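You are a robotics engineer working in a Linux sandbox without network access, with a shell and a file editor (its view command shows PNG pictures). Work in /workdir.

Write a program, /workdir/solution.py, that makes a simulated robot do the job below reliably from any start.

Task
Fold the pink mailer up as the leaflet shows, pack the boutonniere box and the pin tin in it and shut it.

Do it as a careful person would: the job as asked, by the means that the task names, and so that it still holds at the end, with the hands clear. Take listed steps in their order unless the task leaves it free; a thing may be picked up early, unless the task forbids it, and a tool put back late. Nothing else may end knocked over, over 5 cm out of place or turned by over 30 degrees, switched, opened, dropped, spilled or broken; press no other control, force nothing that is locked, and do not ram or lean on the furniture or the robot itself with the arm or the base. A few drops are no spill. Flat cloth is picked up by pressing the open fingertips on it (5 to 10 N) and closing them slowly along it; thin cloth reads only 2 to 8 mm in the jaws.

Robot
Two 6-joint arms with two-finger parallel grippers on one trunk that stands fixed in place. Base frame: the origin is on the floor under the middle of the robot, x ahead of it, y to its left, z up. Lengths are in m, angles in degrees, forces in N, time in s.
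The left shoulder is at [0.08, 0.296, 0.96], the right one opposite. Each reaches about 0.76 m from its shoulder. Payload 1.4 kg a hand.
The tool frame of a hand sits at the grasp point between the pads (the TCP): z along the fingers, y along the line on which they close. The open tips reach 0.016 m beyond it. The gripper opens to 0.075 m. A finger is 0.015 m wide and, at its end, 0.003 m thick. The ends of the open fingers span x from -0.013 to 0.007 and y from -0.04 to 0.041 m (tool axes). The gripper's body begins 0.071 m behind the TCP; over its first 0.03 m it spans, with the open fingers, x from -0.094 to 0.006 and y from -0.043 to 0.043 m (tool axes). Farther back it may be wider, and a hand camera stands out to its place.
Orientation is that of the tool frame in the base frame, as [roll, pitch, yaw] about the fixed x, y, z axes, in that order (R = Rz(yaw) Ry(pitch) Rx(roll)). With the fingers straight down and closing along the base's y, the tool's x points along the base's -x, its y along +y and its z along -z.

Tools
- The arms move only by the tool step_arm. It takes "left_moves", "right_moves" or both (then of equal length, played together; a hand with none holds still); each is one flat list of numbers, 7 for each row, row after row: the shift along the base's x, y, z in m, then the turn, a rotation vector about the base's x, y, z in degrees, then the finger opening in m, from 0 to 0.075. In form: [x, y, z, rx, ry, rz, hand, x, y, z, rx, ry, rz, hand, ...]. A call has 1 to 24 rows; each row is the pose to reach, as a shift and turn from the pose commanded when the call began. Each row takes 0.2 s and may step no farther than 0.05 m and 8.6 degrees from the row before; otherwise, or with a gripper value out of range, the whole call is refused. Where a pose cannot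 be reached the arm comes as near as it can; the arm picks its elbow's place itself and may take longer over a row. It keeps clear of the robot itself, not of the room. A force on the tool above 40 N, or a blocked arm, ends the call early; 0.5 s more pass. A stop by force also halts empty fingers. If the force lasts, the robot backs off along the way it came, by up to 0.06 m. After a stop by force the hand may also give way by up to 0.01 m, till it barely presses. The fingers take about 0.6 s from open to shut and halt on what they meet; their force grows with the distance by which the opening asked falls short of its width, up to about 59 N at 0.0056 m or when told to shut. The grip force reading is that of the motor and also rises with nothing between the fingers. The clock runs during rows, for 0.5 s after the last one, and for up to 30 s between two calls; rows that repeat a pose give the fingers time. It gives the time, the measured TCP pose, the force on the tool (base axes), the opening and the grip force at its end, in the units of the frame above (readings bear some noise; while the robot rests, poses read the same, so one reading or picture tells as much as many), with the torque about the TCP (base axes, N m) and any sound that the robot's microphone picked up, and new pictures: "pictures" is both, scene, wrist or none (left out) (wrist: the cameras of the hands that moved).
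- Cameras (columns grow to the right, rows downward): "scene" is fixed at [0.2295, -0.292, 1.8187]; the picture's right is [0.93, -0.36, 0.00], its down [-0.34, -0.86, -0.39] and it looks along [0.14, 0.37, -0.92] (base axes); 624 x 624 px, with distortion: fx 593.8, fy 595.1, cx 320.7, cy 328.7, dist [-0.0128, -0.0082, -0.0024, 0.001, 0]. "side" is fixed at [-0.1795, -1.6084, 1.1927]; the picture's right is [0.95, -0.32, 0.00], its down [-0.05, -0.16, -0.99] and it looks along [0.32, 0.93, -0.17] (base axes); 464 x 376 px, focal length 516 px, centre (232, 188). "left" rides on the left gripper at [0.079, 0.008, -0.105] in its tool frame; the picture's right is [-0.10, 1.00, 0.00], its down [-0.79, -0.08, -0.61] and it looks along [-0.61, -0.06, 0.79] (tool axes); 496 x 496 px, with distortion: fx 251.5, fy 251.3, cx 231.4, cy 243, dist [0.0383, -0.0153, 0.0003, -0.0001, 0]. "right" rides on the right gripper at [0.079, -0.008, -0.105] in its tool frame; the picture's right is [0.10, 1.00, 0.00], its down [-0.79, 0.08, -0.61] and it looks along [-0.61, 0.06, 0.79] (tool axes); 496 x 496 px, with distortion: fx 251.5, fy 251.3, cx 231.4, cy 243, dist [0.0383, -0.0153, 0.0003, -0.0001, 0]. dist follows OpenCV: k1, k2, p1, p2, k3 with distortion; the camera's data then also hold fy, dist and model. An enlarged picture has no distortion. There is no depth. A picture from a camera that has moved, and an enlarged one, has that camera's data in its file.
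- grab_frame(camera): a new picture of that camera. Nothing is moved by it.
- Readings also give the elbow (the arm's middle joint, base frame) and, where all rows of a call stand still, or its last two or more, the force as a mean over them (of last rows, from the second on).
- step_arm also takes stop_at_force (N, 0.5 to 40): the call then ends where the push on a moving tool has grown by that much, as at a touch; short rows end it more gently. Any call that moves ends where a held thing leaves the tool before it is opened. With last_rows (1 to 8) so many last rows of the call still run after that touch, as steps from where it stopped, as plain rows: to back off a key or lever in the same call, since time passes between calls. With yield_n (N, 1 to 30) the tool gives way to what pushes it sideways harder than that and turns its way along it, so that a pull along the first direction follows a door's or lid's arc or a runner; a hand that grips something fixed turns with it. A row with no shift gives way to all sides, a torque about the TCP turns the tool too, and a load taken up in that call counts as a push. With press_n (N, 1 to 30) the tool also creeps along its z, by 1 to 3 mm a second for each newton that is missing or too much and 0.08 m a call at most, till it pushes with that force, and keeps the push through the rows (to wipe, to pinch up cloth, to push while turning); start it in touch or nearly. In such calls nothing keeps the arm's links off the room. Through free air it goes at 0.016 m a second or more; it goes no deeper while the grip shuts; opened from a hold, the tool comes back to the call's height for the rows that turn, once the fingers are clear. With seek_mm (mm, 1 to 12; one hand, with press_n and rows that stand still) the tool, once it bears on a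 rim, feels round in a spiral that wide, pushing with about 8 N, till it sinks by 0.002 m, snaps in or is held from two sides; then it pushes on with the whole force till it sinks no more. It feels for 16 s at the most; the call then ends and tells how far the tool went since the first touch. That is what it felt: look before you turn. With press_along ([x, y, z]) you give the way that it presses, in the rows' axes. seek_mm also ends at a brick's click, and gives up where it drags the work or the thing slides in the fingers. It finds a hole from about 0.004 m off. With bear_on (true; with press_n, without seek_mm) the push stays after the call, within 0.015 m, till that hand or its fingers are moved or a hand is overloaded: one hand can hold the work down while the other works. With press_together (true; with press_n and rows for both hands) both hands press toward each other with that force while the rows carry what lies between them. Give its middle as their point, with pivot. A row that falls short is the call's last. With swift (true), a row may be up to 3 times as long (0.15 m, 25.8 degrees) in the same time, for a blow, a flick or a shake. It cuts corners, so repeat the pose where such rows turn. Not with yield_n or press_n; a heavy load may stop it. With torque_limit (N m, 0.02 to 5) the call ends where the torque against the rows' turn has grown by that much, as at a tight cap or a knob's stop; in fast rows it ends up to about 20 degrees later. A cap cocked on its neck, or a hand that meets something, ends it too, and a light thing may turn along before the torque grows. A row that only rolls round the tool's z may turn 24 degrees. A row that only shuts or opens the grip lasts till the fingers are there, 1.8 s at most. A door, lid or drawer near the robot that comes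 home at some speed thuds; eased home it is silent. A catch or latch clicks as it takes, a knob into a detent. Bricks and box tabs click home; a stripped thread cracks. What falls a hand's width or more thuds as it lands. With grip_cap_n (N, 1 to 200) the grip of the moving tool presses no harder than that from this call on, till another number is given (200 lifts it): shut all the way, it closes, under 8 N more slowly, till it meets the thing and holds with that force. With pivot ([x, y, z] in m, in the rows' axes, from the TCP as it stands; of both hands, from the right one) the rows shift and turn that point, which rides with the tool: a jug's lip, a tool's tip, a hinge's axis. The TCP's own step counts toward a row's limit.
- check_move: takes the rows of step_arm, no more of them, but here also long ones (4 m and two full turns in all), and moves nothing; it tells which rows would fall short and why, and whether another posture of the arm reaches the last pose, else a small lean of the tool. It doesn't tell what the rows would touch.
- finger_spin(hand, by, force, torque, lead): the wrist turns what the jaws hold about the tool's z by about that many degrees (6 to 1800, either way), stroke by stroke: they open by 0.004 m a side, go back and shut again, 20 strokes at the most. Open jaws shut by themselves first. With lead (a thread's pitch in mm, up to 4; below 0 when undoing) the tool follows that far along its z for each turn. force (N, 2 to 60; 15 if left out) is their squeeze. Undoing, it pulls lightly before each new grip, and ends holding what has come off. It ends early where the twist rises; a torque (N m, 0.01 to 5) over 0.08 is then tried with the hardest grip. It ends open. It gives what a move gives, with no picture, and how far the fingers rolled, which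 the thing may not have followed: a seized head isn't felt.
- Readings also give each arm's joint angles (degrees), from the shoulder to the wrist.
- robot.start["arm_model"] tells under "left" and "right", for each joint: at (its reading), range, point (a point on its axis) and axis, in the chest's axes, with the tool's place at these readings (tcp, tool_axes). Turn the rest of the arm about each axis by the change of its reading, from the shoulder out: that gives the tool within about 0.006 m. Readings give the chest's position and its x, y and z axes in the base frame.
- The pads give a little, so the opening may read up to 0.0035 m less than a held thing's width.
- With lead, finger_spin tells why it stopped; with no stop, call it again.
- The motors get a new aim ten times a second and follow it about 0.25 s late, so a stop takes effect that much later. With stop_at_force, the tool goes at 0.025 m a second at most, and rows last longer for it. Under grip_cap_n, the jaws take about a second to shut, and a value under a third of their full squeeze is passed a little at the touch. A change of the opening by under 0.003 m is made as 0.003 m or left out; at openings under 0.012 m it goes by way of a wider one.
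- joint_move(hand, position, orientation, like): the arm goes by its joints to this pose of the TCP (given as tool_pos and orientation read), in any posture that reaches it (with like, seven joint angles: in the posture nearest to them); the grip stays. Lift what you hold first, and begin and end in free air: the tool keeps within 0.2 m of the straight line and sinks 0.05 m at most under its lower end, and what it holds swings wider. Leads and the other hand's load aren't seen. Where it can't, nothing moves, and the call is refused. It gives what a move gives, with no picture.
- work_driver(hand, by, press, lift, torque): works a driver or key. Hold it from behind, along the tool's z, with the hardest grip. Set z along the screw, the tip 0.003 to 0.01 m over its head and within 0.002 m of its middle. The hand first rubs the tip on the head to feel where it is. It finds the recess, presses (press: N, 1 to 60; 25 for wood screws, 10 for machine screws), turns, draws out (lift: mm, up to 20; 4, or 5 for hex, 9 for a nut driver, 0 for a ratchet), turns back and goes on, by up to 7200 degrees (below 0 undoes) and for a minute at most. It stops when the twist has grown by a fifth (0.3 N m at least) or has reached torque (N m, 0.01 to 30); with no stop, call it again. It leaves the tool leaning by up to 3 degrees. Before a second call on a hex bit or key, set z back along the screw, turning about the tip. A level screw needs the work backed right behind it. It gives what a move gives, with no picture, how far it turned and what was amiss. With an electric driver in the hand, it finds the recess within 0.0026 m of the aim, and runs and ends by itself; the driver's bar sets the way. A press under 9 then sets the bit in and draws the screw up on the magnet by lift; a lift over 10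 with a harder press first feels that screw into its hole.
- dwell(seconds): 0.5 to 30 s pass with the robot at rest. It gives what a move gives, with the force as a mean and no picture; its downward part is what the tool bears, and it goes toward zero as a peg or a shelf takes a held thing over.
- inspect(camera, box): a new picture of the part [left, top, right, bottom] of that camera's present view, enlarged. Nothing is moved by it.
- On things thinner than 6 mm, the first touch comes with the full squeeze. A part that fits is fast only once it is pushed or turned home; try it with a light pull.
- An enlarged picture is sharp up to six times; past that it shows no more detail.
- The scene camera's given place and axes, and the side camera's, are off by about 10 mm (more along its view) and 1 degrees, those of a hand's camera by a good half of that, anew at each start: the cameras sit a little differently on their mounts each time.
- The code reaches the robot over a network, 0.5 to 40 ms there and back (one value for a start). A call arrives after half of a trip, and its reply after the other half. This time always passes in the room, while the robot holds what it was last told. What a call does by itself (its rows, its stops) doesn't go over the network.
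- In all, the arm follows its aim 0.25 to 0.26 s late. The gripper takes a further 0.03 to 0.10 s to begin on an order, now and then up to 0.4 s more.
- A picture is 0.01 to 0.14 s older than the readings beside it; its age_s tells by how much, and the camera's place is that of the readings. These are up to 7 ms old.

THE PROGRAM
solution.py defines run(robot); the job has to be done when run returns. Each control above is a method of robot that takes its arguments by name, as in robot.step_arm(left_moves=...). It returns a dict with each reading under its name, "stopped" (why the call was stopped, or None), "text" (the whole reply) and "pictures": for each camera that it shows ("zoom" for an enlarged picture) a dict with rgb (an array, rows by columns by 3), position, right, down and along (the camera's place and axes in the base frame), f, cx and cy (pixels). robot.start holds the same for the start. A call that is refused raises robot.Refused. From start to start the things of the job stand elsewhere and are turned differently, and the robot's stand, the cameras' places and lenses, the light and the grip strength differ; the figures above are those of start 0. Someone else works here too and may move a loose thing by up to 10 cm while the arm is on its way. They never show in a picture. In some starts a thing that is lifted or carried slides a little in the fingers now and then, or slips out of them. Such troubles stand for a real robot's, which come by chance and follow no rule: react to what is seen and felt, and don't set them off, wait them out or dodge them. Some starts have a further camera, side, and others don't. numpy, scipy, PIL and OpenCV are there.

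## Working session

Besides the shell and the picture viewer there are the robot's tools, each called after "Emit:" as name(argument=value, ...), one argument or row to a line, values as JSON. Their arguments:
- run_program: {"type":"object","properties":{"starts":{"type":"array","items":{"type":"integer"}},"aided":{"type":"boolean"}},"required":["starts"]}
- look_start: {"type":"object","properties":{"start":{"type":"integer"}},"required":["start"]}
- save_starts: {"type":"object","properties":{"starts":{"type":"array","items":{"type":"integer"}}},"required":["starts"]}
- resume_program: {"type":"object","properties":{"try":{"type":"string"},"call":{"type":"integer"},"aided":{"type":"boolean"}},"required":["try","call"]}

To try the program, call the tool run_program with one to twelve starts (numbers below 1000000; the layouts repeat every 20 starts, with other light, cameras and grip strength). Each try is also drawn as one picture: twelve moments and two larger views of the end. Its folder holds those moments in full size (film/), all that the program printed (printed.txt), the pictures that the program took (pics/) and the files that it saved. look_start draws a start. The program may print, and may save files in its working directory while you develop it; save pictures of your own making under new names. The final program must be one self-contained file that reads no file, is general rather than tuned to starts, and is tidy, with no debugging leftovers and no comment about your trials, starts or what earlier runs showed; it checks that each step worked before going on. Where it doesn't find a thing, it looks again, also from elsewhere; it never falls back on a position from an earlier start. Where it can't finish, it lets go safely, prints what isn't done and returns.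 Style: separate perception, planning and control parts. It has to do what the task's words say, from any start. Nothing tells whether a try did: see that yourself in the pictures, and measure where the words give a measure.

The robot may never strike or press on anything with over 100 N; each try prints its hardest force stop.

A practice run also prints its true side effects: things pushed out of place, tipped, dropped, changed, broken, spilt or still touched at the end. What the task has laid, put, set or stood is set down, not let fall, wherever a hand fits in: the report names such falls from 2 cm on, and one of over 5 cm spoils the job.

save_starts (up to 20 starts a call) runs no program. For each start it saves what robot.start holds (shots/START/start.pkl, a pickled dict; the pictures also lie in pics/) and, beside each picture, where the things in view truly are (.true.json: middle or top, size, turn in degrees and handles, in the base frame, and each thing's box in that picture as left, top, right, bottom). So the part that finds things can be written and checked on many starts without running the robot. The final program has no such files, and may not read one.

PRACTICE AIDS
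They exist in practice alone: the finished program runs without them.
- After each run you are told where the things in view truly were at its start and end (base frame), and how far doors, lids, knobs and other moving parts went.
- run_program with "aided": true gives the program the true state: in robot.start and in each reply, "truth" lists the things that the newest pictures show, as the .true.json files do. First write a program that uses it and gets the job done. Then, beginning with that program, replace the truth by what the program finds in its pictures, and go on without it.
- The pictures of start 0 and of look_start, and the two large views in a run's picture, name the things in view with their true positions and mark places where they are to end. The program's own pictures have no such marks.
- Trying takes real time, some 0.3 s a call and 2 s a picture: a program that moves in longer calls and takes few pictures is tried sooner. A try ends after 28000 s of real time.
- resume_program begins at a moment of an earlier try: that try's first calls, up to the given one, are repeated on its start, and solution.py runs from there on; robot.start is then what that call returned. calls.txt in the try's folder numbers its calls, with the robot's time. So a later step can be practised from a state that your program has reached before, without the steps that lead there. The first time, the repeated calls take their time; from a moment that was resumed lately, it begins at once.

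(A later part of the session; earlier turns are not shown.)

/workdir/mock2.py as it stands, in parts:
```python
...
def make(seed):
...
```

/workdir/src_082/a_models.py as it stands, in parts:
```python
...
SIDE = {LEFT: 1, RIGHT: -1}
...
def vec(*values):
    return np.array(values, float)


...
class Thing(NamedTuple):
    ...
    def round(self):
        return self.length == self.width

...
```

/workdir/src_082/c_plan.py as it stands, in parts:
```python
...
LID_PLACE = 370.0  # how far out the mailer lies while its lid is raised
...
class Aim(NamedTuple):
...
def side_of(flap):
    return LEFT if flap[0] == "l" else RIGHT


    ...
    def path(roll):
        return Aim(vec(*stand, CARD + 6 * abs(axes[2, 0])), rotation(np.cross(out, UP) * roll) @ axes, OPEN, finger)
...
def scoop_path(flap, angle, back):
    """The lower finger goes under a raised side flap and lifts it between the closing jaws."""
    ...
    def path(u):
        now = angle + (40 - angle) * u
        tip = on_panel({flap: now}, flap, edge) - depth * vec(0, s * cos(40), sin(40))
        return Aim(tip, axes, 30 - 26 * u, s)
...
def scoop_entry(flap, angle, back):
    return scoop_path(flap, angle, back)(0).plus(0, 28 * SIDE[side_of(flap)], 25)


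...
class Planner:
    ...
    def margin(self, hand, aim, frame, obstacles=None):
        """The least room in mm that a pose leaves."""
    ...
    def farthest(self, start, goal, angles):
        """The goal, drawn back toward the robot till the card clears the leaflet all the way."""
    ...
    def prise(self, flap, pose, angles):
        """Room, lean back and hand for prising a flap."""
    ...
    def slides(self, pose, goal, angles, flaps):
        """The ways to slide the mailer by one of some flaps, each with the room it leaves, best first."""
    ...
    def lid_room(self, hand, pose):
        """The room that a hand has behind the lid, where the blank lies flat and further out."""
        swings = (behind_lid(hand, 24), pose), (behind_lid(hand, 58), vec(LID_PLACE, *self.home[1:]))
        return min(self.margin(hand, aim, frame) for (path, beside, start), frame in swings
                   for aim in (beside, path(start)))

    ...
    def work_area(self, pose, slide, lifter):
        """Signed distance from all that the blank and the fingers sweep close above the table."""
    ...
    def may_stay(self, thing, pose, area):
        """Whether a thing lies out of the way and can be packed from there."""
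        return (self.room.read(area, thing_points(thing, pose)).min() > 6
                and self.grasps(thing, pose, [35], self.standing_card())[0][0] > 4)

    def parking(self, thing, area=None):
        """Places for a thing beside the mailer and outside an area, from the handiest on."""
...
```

```bash
cd /workdir; cat > t_arr2.py <<'E'
import sys; S=sys.argv[1:]; sys.argv=sys.argv[:1]
from mock2 import *
for n in map(int,S):
    job=make(n); P=job.planner; pose=job.belief.pose; angles=job.belief.angles
    goal=P.farthest(pose,vec(LID_PLACE,*P.home[1:]),{}); print('#',n,pose,goal,'right edge',P.room.right)
    for lifter in SIDE:
        lr=P.lid_room(lifter,goal)
        for room,sl in P.slides(pose,goal,angles,[lifter[0]+'W','lI','rI']):
            area=P.work_area(pose,sl,lifter); pr=P.prise(sl.flap,pose,angles); path=scoop_path(sl.flap,20,sl.hold_back)
            print('  ',lifter,round(lr),sl[:4],round(room),'prise',round(pr[0]),'hold',[round(P.margin(side_of(sl.flap),a,pl)) for pl in (pose,goal) for a in (scoop_entry(sl.flap,20,sl.hold_back),path(1))],{t.name[:3]:next(P.parking(t,area),None) for t,p in job.places.items() if not P.may_stay(t,p,area)})
E
python3 t_arr2.py 120 146 166 179 106 | cut -c1-190; sed -n '/^def scoop_path/,/^def lift_path/p' src/c_plan.py; sed -n '/def scoop/,/def lies_at/p' src/e_job.py | head -24; sed -n '/def slack/,/^    def /p' src/a_models.py
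```

```text
# 120 [393.3 137.8  37.4] [370. -10.   0.] right edge -268.0
   left 48 ('lW', 'left', 20, 0) -20 prise 29 hold [-20, -16, -11, 3] {'bou': array([ 564., -235.,    0.])}
   left 48 ('rI', 'right', 20, 16) -26 prise 29 hold [-24, -23, 51, 51] {'bou': array([ 564., -235.,    0.])}
   left 48 ('lI', 'left', -10, 16) -28 prise 15 hold [-26, -26, 24, 48] {'bou': array([ 564., -235.,    0.])}
   right 47 ('rI', 'right', 20, 16) -26 prise 29 hold [-24, -23, 51, 51] {'bou': None}
   right 47 ('lI', 'left', -10, 16) -28 prise 15 hold [-26, -26, 24, 48] {'bou': None}
   right 47 ('rW', 'left', 38, 16) -168 prise 23 hold [-166, -159, 76, 78] {'bou': None}
# 146 [408.1 174.9  38.7] [370. -10.   0.] right edge -268.0
   left 46 ('lW', 'left', 20, 0) -20 prise 29 hold [-20, -17, -1, 1] {'bou': array([ 564., -235.,    0.]), 'pin': array([372., 383.,   0.])}
   left 46 ('lI', 'left', 0, 16) -28 prise 12 hold [-26, -26, 26, 51] {'bou': array([ 564., -235.,    0.]), 'pin': array([372., 383.,   0.])}
   left 46 ('rI', 'right', 30, 16) -64 prise 27 hold [-62, -52, 51, 51] {'bou': array([ 564., -235.,    0.]), 'pin': array([372., 383.,   0.])}
   right 48 ('lI', 'left', 0, 16) -28 prise 12 hold [-26, -26, 26, 51] {'bou': None, 'pin': array([372., 383.,   0.])}
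   right 48 ('rI', 'right', 30, 16) -64 prise 27 hold [-62, -52, 51, 51] {'bou': None, 'pin': array([372., 383.,   0.])}
   right 48 ('rW', 'left', 38, 16) -200 prise 23 hold [-198, -191, 74, 76] {'bou': None, 'pin': array([372., 383.,   0.])}
# 166 [431.2 170.6  34.5] [345. -10.   0.] right edge -268.0
   left 46 ('lW', 'left', 30, 8) 1 prise 27 hold [2, 4, 65, 66] {'bou': array([ 564., -235.,    0.])}
   left 46 ('lI', 'left', 10, 16) -34 prise 25 hold [-32, -23, 24, 26] {'bou': array([ 564., -235.,    0.])}
   left 46 ('rI', 'right', 30, 16) -51 prise 27 hold [-49, -43, 26, 26] {'bou': array([ 564., -235.,    0.])}
   right 48 ('lI', 'left', 10, 16) -34 prise 25 hold [-32, -23, 24, 26] {'bou': array([ 660., -223.,   30.])}
   right 48 ('rI', 'right', 30, 16) -51 prise 27 hold [-49, -43, 26, 26] {'bou': array([ 660., -223.,   30.])}
   right 48 ('rW', 'left', 38, 16) -196 prise 11 hold [-194, -189, 84, 88] {'bou': array([ 660., -223.,   30.])}
# 179 [411.9 181.7  36. ] [370. -10.   0.] right edge -276.0
   left 48 ('lW', 'left', 20, 8) -20 prise 29 hold [-19, -16, 41, 42] {'bou': array([ 564., -235.,    0.]), 'pin': array([384., 383.,   0.])}
   left 48 ('lI', 'left', -10, 16) -28 prise 26 hold [-26, -26, 51, 51] {'bou': array([ 564., -235.,    0.])}
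   left 48 ('rI', 'right', 30, 16) -50 prise 27 hold [-48, -39, 51, 51] {'bou': array([ 564., -235.,    0.])}
   right 44 ('lI', 'left', -10, 16) -28 prise 26 hold [-26, -26, 51, 51] {'bou': array([ 648., -247.,    0.])}
   right 44 ('rI', 'right', 30, 16) -50 prise 27 hold [-48, -39, 51, 51] {'bou': array([ 648., -247.,    0.])}
   right 44 ('rW', 'left', 38, 16) -191 prise 23 hold [-189, -183, 74, 76] {'bou': array([ 648., -247.,    0.])}
# 106 [426.4 147.8  37.1] [365. -10.   0.] right edge -268.0
   left 46 ('lW', 'left', 30, 0) 0 prise 27 hold [1, 3, 4, 6] {'bou': array([ 564., -235.,    0.])}
   left 46 ('lI', 'left', 0, 16) -28 prise 28 hold [-26, -25, 25, 46] {'bou': array([ 564., -235.,    0.])}
   left 46 ('rI', 'right', 30, 16) -69 prise 27 hold [-67, -50, 46, 46] {'bou': array([ 564., -235.,    0.])}
   right 48 ('lI', 'left', 0, 16) -28 prise 28 hold [-26, -25, 25, 46] {'bou': None}
   right 48 ('rI', 'right', 30, 16) -69 prise 27 hold [-67, -50, 46, 46] {'bou': None}
   right 48 ('rW', 'left', 38, 16) -198 prise 6 hold [-196, -190, 79, 81] {'bou': None}
def scoop_path(flap, angle, back):
    """The lower finger goes under a raised side flap and lifts it between the closing jaws."""
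    hand = side_of(flap)
    s, axes = SIDE[hand], jaws_across(hand, back, 50)
    edge = vec(187, 132.8 * s, 0) if flap[1] == "W" else vec(0, 222.2 * s, 0)
    depth = np.clip((on_panel({flap: angle}, flap, edge)[2] - 8) / sin(40), 6, 24)

    def path(u):
        now = angle + (40 - angle) * u
        tip = on_panel({flap: now}, flap, edge) - depth * vec(0, s * cos(40), sin(40))
        return Aim(tip, axes, 30 - 26 * u, s)
    return path


def scoop_entry(flap, angle, back):
    return scoop_path(flap, angle, back)(0).plus(0, 28 * SIDE[side_of(flap)], 25)


def lift_path(held, wing, angles):
    def scoop(self, flap, back):
        """Take a raised side flap by its faces. Returns whether it is in the jaws."""
        hand, arms, s = side_of(flap), self.arms, SIDE[side_of(flap)]

        def at(u, *shift):
            aim = scoop_path(flap, self.angle(flap), back)(u).plus(*shift)
            return aim.riding(PANELS[flap][0], {}, self.belief.angles)

        self.approach(hand, at(0, 0, 28 * s, 25))
        arms.settle(hand, at(0, 0, 28 * s, 1))
        arms.move(hand, [at(u, 0, 0, 0) for u in np.linspace(0, 1, 6)], step=5)
        return 1 < arms.jaws(hand, 0, 25) < 7

    def drag(self, slide):
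        """Slide the mailer along the table by a flap."""
        hand, arms, flap = side_of(slide.flap), self.arms, slide.flap
        for _ in range(2 if self.scoop(flap, slide.hold_back) else 0):
            held, start = arms.here(hand), self.belief.pose
            arms.resync(hand)
            arms.play({hand: [arms.row_for(hand, held, pose) for pose in glide(start, slide.goal, 6)]}, 10, 2.5)
            self.belief.expect_pose(slide.goal, 8, 4)
            self.look(**{flap: (40, 20, 52)})
            if self.lies_at(slide.goal, 6, 2):
                break
    def slack(self, p, R, q=None):
        """The mm that are left to a stretched arm, or to a joint's limit with a degree counted
        as two; negative out of reach."""
        q, error = self.inverse(p, R, q)
        shoulder, elbow, wrist = self.forward(q)[2][1:4]
        bend = norm(elbow - shoulder) + norm(wrist - elbow) - norm(wrist - shoulder)
        return min(2 * (q - self.limits[:, 0]).min(), 2 * (self.limits[:, 1] - q).min(), bend - 2) - error

    def away(self, p):
```

```bash
cd /workdir; cmp solution.py sol_082.py && echo same; wc -l src/*; grep -n "def \|^class " src/c_plan.py src/e_job.py
```

```text
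same
      0 src/__pycache__
    294 src/a_models.py
    684 src/b_percept.py
    509 src/c_plan.py
    222 src/d_control.py
    890 src/e_job.py
   2599 total
src/c_plan.py:13:class Aim(NamedTuple):
src/c_plan.py:24:    def plus(self, *shift):
src/c_plan.py:27:    def back(self, distance):
src/c_plan.py:30:    def level(self, z):
src/c_plan.py:33:    def pushing(self, force):
src/c_plan.py:36:    def opened(self, width):
src/c_plan.py:39:    def riding(self, panel, before, after):
src/c_plan.py:44:    def tool(self, frame):
src/c_plan.py:49:    def hand(self, frame):
src/c_plan.py:54:def sin(a):
src/c_plan.py:58:def cos(a):
src/c_plan.py:62:def standoff(axes, normal):
src/c_plan.py:67:def near_finger(axes):
src/c_plan.py:72:def side_of(flap):
src/c_plan.py:79:def prise_path(flap, hand, back):
src/c_plan.py:90:    def path(roll):
src/c_plan.py:95:def scoop_path(flap, angle, back):
src/c_plan.py:102:    def path(u):
src/c_plan.py:109:def scoop_entry(flap, angle, back):
src/c_plan.py:113:def lift_path(held, wing, angles):
src/c_plan.py:117:    def path(a):
src/c_plan.py:122:def behind_lid(hand, wall):
src/c_plan.py:128:    def path(a):
src/c_plan.py:134:def front_path(hand, angle):
src/c_plan.py:139:    def path(a):
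src/c_plan.py:154:def ear_path(hand, wall, angles):
src/c_plan.py:158:    def path(a):
src/c_plan.py:167:def wall_path(hand, stages):
src/c_plan.py:173:    def path(u):
src/c_plan.py:186:def raise_stages(inner):
src/c_plan.py:192:def crease_stages(outer, top, inner):
src/c_plan.py:204:def roll_stages(outer, top, inner):
src/c_plan.py:217:def unwing_path(hand, angles):
src/c_plan.py:221:    def path(u):
src/c_plan.py:227:def tuck_hook(hand, wall, lid):
src/c_plan.py:233:def wing_path(hand, angles):
src/c_plan.py:237:    def path(a):
src/c_plan.py:246:def tuck_grip(hand, lid, tuck):
src/c_plan.py:252:def shut_path(hand, lid, tuck):
src/c_plan.py:256:    def least(floor, more):
src/c_plan.py:264:    def path(u):
src/c_plan.py:277:def lid_home_path(hand, width):
src/c_plan.py:279:    def path(a):
src/c_plan.py:290:def thing_points(thing, pose):
src/c_plan.py:295:def grasp(thing, place, yaw, back):
src/c_plan.py:299:def berth(thing, stray):
src/c_plan.py:308:def raised(pose, angles):
src/c_plan.py:315:def near_pose(pose, goal, shift, turn):
src/c_plan.py:319:def glide(start, goal, count):
src/c_plan.py:324:class Slide(NamedTuple):
src/c_plan.py:334:class Planner:
src/c_plan.py:337:    def __init__(self, belief, room):
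src/c_plan.py:341:    def margin(self, hand, aim, frame, obstacles=None):
src/c_plan.py:352:    def farthest(self, start, goal, angles):
src/c_plan.py:354:        def room(pose):
src/c_plan.py:363:    def best_back(self, hand, aims, backs, liked, obstacles=None):
src/c_plan.py:368:    def prise(self, flap, pose, angles):
src/c_plan.py:370:        def aims(back):
src/c_plan.py:379:    def lift(self, wing, pose):
src/c_plan.py:381:        def merit(back):
src/c_plan.py:391:    def slides(self, pose, goal, angles, flaps):
src/c_plan.py:393:        def aims(back):
src/c_plan.py:405:    def lid_room(self, hand, pose):
src/c_plan.py:411:    def arrange(self, pose, angles, places):
src/c_plan.py:429:    def work_area(self, pose, slide, lifter):
src/c_plan.py:458:    def grasps(self, thing, pose, backs, obstacles=None):
src/c_plan.py:468:    def drawing(self, thing, pose, obstacles):
src/c_plan.py:470:        def at(back):
src/c_plan.py:482:    def way_for(self, thing, pose):
src/c_plan.py:487:    def standing_card(self):
src/c_plan.py:491:    def may_stay(self, thing, pose, area):
src/c_plan.py:496:    def parking(self, thing, area=None):
src/e_job.py:8:class Unfinished(Exception):
src/e_job.py:12:class OutOfReach(Unfinished):
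src/e_job.py:16:class Hands:
src/e_job.py:19:    def __init__(self, robot):
src/e_job.py:24:    def angle(self, hinge):
src/e_job.py:27:    def about(self, hinge, doubt):
src/e_job.py:30:    def picture(self, camera):
src/e_job.py:33:    def look(self, *hands, shift=2.5, **doubts):
src/e_job.py:36:    def glance(self, hand, shift=0.7, **doubts):
src/e_job.py:39:    def withdraw(self, *hands):
src/e_job.py:50:    def approach(self, hand, aim, height=150.0):
src/e_job.py:60:    def holding(self, hand, aim, force, lead_in=25.0, height=150.0):
src/e_job.py:72:    def pressing(self, hand, aim, force):
src/e_job.py:82:    def back_off(self, *hands):
src/e_job.py:89:    def achieve(self, what, hand, act, check, good, enough=None, tries=3):
src/e_job.py:105:    def bend(self, what, hand, act, hinge, doubt, good, enough, **others):
src/e_job.py:111:class Job(Hands):
src/e_job.py:112:    def __init__(self, robot):
src/e_job.py:116:    def steps(self):
src/e_job.py:135:    def stand_aside(self):
src/e_job.py:142:    def come_in(self):
src/e_job.py:145:    def calibrate(self):
src/e_job.py:160:    def survey(self):
src/e_job.py:187:    def seek(self, camera, thing, middle, span):
src/e_job.py:192:    def locate(self, thing):
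src/e_job.py:211:    def holds(self, thing):
src/e_job.py:214:    def pick(self, thing, backs, least=-25):
src/e_job.py:258:    def draw_in(self, thing, aim, way, beyond):
src/e_job.py:269:    def set_down(self, thing, aim, frame=None):
src/e_job.py:283:    def park(self, thing, spot):
src/e_job.py:294:    def pack(self, thing):
src/e_job.py:316:    def carry_in(self, thing, grip):
src/e_job.py:335:    def prise(self, flap, good=17):
src/e_job.py:340:        def act():
src/e_job.py:344:            def at(roll, width, jaws, force=20):
src/e_job.py:367:    def scoop(self, flap, back):
src/e_job.py:371:        def at(u, *shift):
src/e_job.py:380:    def drag(self, slide):
src/e_job.py:397:    def lies_at(self, goal, shift, turn):
src/e_job.py:400:    def position(self):
src/e_job.py:416:    def swing_lid(self, top, seconds, rest):
src/e_job.py:430:    def lift_lid(self):
src/e_job.py:436:        def lift():
src/e_job.py:460:    def bring_out(self, x, shift, turn):
src/e_job.py:471:    def loosen_walls(self):
src/e_job.py:476:    def back_wall(self):
src/e_job.py:486:    def front_wall(self):
src/e_job.py:489:        def act():
src/e_job.py:509:    def front_gripped(self, hand):
src/e_job.py:523:    def recentre(self, offset=WORLD, shift=18, turn=6):
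src/e_job.py:538:    def base_held(self, hand):
src/e_job.py:541:    def ear(self, hand, wall):
src/e_job.py:544:        def act():
src/e_job.py:558:    def first_ears(self):
src/e_job.py:565:    def flatten_wing(self, hand):
src/e_job.py:568:        def act():
src/e_job.py:578:        def check():
src/e_job.py:585:    def square_walls(self, hand):
src/e_job.py:590:        def set_back():
src/e_job.py:609:        def check_back():
src/e_job.py:613:        def push_front():
src/e_job.py:614:            def at(a):
src/e_job.py:629:    def side_wall(self, hand):
src/e_job.py:634:        def folds():
src/e_job.py:637:        def stand_up():
src/e_job.py:647:        def crease():
src/e_job.py:660:        def roll():
src/e_job.py:674:        def check_roll():
src/e_job.py:684:        def latched():
src/e_job.py:687:        def check_crease():
src/e_job.py:707:    def near(self, hand, aim):
src/e_job.py:714:    def latch(self, hand, astride):
src/e_job.py:739:    def top_held(self, hand):
src/e_job.py:743:    def first_side(self):
src/e_job.py:752:    def second_side(self):
src/e_job.py:760:    def wings(self):
src/e_job.py:766:            def act():
src/e_job.py:782:    def shut(self):
src/e_job.py:785:        def crease_tuck():
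src/e_job.py:805:        def swing():
src/e_job.py:819:        def press():
src/e_job.py:820:            def at(a):
src/e_job.py:831:        def check_swing():
src/e_job.py:852:    def find_again(self):
src/e_job.py:866:    def do(self, step):
src/e_job.py:880:def run(robot):wc: src/__pycache__: Is a directory
```

```bash
cd /workdir; sed -n 286,509p src/c_plan.py
```

```text
# ---- Room for the hands, and where things are to lie


def thing_points(thing, pose):
    rim = thing.rim()[0]
    return to_world(pose, np.vstack([rim, rim + thing.height * UP]))


def grasp(thing, place, yaw, back):
    return Aim(vec(*place[:2], thing.hold), rz(yaw) @ jaws_across(thing.packer, back), OPEN)


def berth(thing, stray):
    """The hand that sets a thing down in the mailer. stray is the pose there of a box that
    slipped in by itself; if that lies in the tin's place, the tin goes on top of it."""
    spot = vec(*thing.berth, CARD)
    if stray is not None and norm((thing_points(BOX, stray) - spot)[:, :2], 1).min() < thing.width / 2 + 8:
        spot = vec(*stray[:2], CARD + BOX.height)
    return Aim(spot + (thing.hold + 0.5) * UP, jaws_across(thing.packer, 35), jaws=thing.width - 16)


def raised(pose, angles):
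    """The points of the card that stand up from the table, or None."""
    points = card_points(pose, angles)
    points = points[points[:, 2] > TABLE + 35]
    return points if len(points) else None


def near_pose(pose, goal, shift, turn):
    return norm((pose - goal)[:2]) < shift and abs(pose[2] - goal[2]) < turn


def glide(start, goal, count):
    """Poses on the straight way from one to another."""
    return [start + (goal - start) * u for u in np.linspace(0, 1, count)]


class Slide(NamedTuple):
    """How the flat blank is brought before the robot: the flap that serves as its handle, the
    hand that prises it, the leans back for prising and for holding, and where it is slid to."""
    flap: str
    priser: str
    prise_back: float
    hold_back: float
    goal: np.ndarray


class Planner:
    """Chooses postures and places from the arms' reach and the map of the table."""

    def __init__(self, belief, room):
        self.belief, self.chains, self.room = belief, belief.chains, room
        self.home = vec(425, np.clip(room.right + 255, -10, 45), 0)

    def margin(self, hand, aim, frame, obstacles=None):
        """The least room in mm that a pose leaves."""
        q, p, R = self.belief.command(hand, *aim.tool(frame), rounds=1)
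        points = np.vstack([aim.hand(frame), self.chains[hand].housing(q)])
        trunk = norm(np.c_[points[:, 0] - 150, np.abs(points[:, 2] - 850) - 22].clip(0), 1).min()
        rooms = [self.chains[hand].slack(p, R, q), trunk - 26, self.room.clearance(points).min()]
        if obstacles is not None:
            gap = norm(points[:, None] - obstacles[None], 2).min() - 12
            rooms.append(min(gap, 8 * gap))
        return min(rooms)

    def farthest(self, start, goal, angles):
        """The goal, drawn back toward the robot till the card clears the leaflet all the way."""
        def room(pose):
            points = np.vstack([on_panel(angles, k, corner_points(k)) for k in ("K", "lW", "rW")])
            return self.room.clearance(to_world(pose, points)).min()

        goal, need = goal.copy(), min(8, room(start) - 2)
        while goal[0] > 275 and min(map(room, glide(start, goal, 8)[1:])) < need:
            goal[0] -= 5
        return goal

    def best_back(self, hand, aims, backs, liked, obstacles=None):
        """Of the leans back, the one that leaves most room; aims gives (aim, frame) pairs for one."""
        rooms = [min(self.margin(hand, aim, frame, obstacles) for aim, frame in aims(back)) for back in backs]
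        return max((min(room, 30) - abs(back - liked) / 6, back) for room, back in zip(rooms, backs))

    def prise(self, flap, pose, angles):
        """Room, lean back and hand for prising a flap."""
        def aims(back):
            return [(prise_path(flap, hand, back)[0](roll), pose) for roll in (-3, 16, 34)]

        choices = []
        for hand in SIDE:
            room, back = self.best_back(hand, aims, (-10, 0, 10, 20, 30, 38), 12, raised(pose, angles))
            choices.append((room - 3 * (hand != side_of(flap)), back, hand))
        return max(choices)

    def lift(self, wing, pose):
        """The lean back for holding a wing, and the angle to which the wrist can then lift the lid."""
        def merit(back):
            scoop = scoop_path(wing, 20, back)
            path = lift_path(scoop(1), wing, {})
            room = min(self.margin(hand, aim, pose) for aim in (scoop(0), scoop_entry(wing, 20, back)))
            top = next((a - 5 for a in range(50, 86, 5) if self.margin(hand, path(a), pose) < 6), 85)
            return top + 5 * min(room - 6, 0), back, max(top, 55)

        hand = side_of(wing)
        return max(map(merit, (-8, -4, 0, 4, 8)))[1:]

    def slides(self, pose, goal, angles, flaps):
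        """The ways to slide the mailer by one of some flaps, each with the room it leaves, best first."""
        def aims(back):
            path = scoop_path(flap, 20, back)
            return [(aim, place) for aim in (scoop_entry(flap, 20, back), path(1)) for place in (pose, goal)]

        choices = []
        for flap in flaps:
            room, prise_back, priser = self.prise(flap, pose, angles)
            hold_room, hold_back = self.best_back(side_of(flap), aims, (-8, 0, 8, 16), 4)
            room = min(room, hold_room) if angles.get(flap, 0) < RAISED else hold_room
            choices.append((room, Slide(flap, priser, prise_back, hold_back, goal)))
        return sorted(choices, key=lambda choice: -choice[0])

    def lid_room(self, hand, pose):
        """The room that a hand has behind the lid, where the blank lies flat and further out."""
        swings = (behind_lid(hand, 24), pose), (behind_lid(hand, 58), vec(LID_PLACE, *self.home[1:]))
        return min(self.margin(hand, aim, frame) for (path, beside, start), frame in swings
                   for aim in (beside, path(start)))

    def arrange(self, pose, angles, places):
        """The hand that is to lift the lid, how to bring the flat blank before the robot (None if it
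        lies there), and the places to which things must first be moved. Only the lifter's wing
        may be bent up. The right hand is the second choice, as the box needs that side."""
        goal = self.farthest(pose, vec(LID_PLACE, *self.home[1:]), {})
        placed, plans = near_pose(pose, goal, 22, 5), []
        goal = pose if placed else goal
        for lifter in [hand for hand in SIDE if angles[hand[0] + "W"] > RAISED] or SIDE:
            lid_room = self.lid_room(lifter, goal)
            for room, slide in self.slides(pose, goal, angles, [lifter[0] + "W", *(() if placed else ("lI", "rI"))]):
                area = self.work_area(pose, slide, lifter)
                spots = {thing: next(self.parking(thing, area), None)
                         for thing, place in places.items() if not self.may_stay(thing, place, area)}
                moves = {thing: spot for thing, spot in spots.items() if spot is not None}
                merit = min(room, lid_room + 14, 14) - 25 * len(spots) + 23 * len(moves) + 2 * SIDE[lifter]
                plans.append((merit, lifter, None if placed else slide, moves))
        return max(plans, key=lambda plan: plan[0])[1:]

    def work_area(self, pose, slide, lifter):
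        """Signed distance from all that the blank and the fingers sweep close above the table."""
        swept = np.zeros(self.room.bare.shape, np.uint8)
        way = glide(pose, slide.goal, 12)
        for place in way + glide(slide.goal, self.home, 6):
            for name in NAMES:
                if place[0] <= max(pose[0], slide.goal[0]) or "L" not in lineage(name):
                    self.room.paint(swept, to_world(place, corner_points(name)))
        wing, holder = lifter[0] + "W", OTHER[lifter]
        aims = [(scoop_path(slide.flap, 20, slide.hold_back)(1), place) for place in way]
        aims += [(prise_path(slide.flap, slide.priser, slide.prise_back)[0](0), pose),
                 (prise_path(wing, lifter, 30)[0](0), slide.goal),
                 (prise_path(holder[0] + "I", holder, 12)[0](0), slide.goal)]
        for flap, back, place in (slide.flap, slide.hold_back, pose), (wing, 0, slide.goal):
            aims += [(scoop_path(flap, 20, back)(0).plus(0, y * SIDE[side_of(flap)], 0), place) for y in (0, 28)]
        for wall, place in (24, slide.goal), (58, vec(LID_PLACE, *self.home[1:])):
            path, beside, start = behind_lid(lifter, wall)
            aims += [(beside, place), (path(start), place)]
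        for hand, s in SIDE.items():
            folding = [wall_path(hand, raise_stages(16))(0).plus(0, 20 * s, 0),
                       front_path(hand, 18)(18).plus(-18, 0, 0),
                       ear_path(hand, "F", {"F": 80})(-20),
                       ear_path(hand, "B", {"B": 90})(-20).plus(4, 45 * s, 0)]
            aims += [(aim, self.home) for aim in folding]
        for aim, frame in aims:
            points = aim.hand(frame)
            self.room.paint(swept, points[points[:, 2] < max(TABLE + 31, points[:, 2].min() + 1)])
        return self.room.distances(swept == 0)

    def grasps(self, thing, pose, backs, obstacles=None):
        """Grasps of a thing, best first: room, yaw and lean back."""
        hand, found = thing.packer, []
        for yaw in range(-100, 101, 20) if thing.round else [wrap(pose[2], 180) + k for k in (-180, 0, 180)]:
            for back in backs if abs(yaw) < 150 else []:
                aim = grasp(thing, pose, yaw, back)
                room = min(self.margin(hand, aim.plus(0, 0, up), WORLD, obstacles) for up in (0, 35, 70))
                found.append((min(room, 35) - abs(yaw) / 30 - abs(back - 20) / 30, yaw, back))
        return sorted(found, reverse=True)

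    def drawing(self, thing, pose, obstacles):
        """Fingertips on top of a thing and the way to draw it in; None unless it lies far out."""
        def at(back):
            axes = rz(np.degrees(np.arctan2(away[1], away[0]))) @ jaws_across(hand, back)
            return Aim(top + standoff(axes, UP), axes, 12)

        hand, along = thing.packer, rz(pose[2])[:, 0]
        away = self.chains[hand].away(pose)
        top = vec(*pose[:2], thing.height) - along * (along @ away) * (thing.length - thing.width) / 2
        room, back = self.best_back(hand, lambda back: [(at(back).plus(0, 0, up), WORLD) for up in (0, 30)],
                                    (20, 30, 40, 48), 30, obstacles)
        far = norm(pose[:2] - self.chains[hand].points[1, :2]) > 525
        return (at(back), -75 * away) if far and room > -15 else None

    def way_for(self, thing, pose):
        """How far the mailer must go aside for the hand that takes a thing close to it."""
        s = SIDE[thing.packer]
        return vec(0, -s * np.clip(215 - s * (pose[1] - self.home[1]), 0, 100), 0)

    def standing_card(self):
        angles = dict.fromkeys(HINGES, 90) | dict.fromkeys(("L", "K", "lW", "rW"), 0)
        return card_points(self.home, angles)

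    def may_stay(self, thing, pose, area):
        """Whether a thing lies out of the way and can be packed from there."""
        return (self.room.read(area, thing_points(thing, pose)).min() > 6
                and self.grasps(thing, pose, [35], self.standing_card())[0][0] > 4)

    def parking(self, thing, area=None):
        """Places for a thing beside the mailer and outside an area, from the handiest on."""
        s, support = SIDE[thing.packer], self.room.distances(self.room.bare)
        area = support if area is None else area
        spots = np.array([(x, self.home[1] + s * y, yaw) for x in range(300, 661, 12) for y in range(165, 400, 12)
                          for yaw in ([0] if thing.round else (0, 30, -30))], float)
        costs = norm(spots - [550, self.home[1] + s * 235, 0], 1)
        for i, spot in enumerate(spots):
            rim = to_world(spot, thing.rim()[0][::3])
            room = min(self.room.read(area, rim).min() - 4, self.room.read(support, rim).min())
            costs[i] += 8 * max(0, 14 - room) if room > 0 else np.inf
        for i in np.argsort(costs)[:60]:
            if costs[i] < np.inf and self.grasps(thing, spots[i], [35], self.standing_card())[0][0] > 15:
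                yield spots[i]
```

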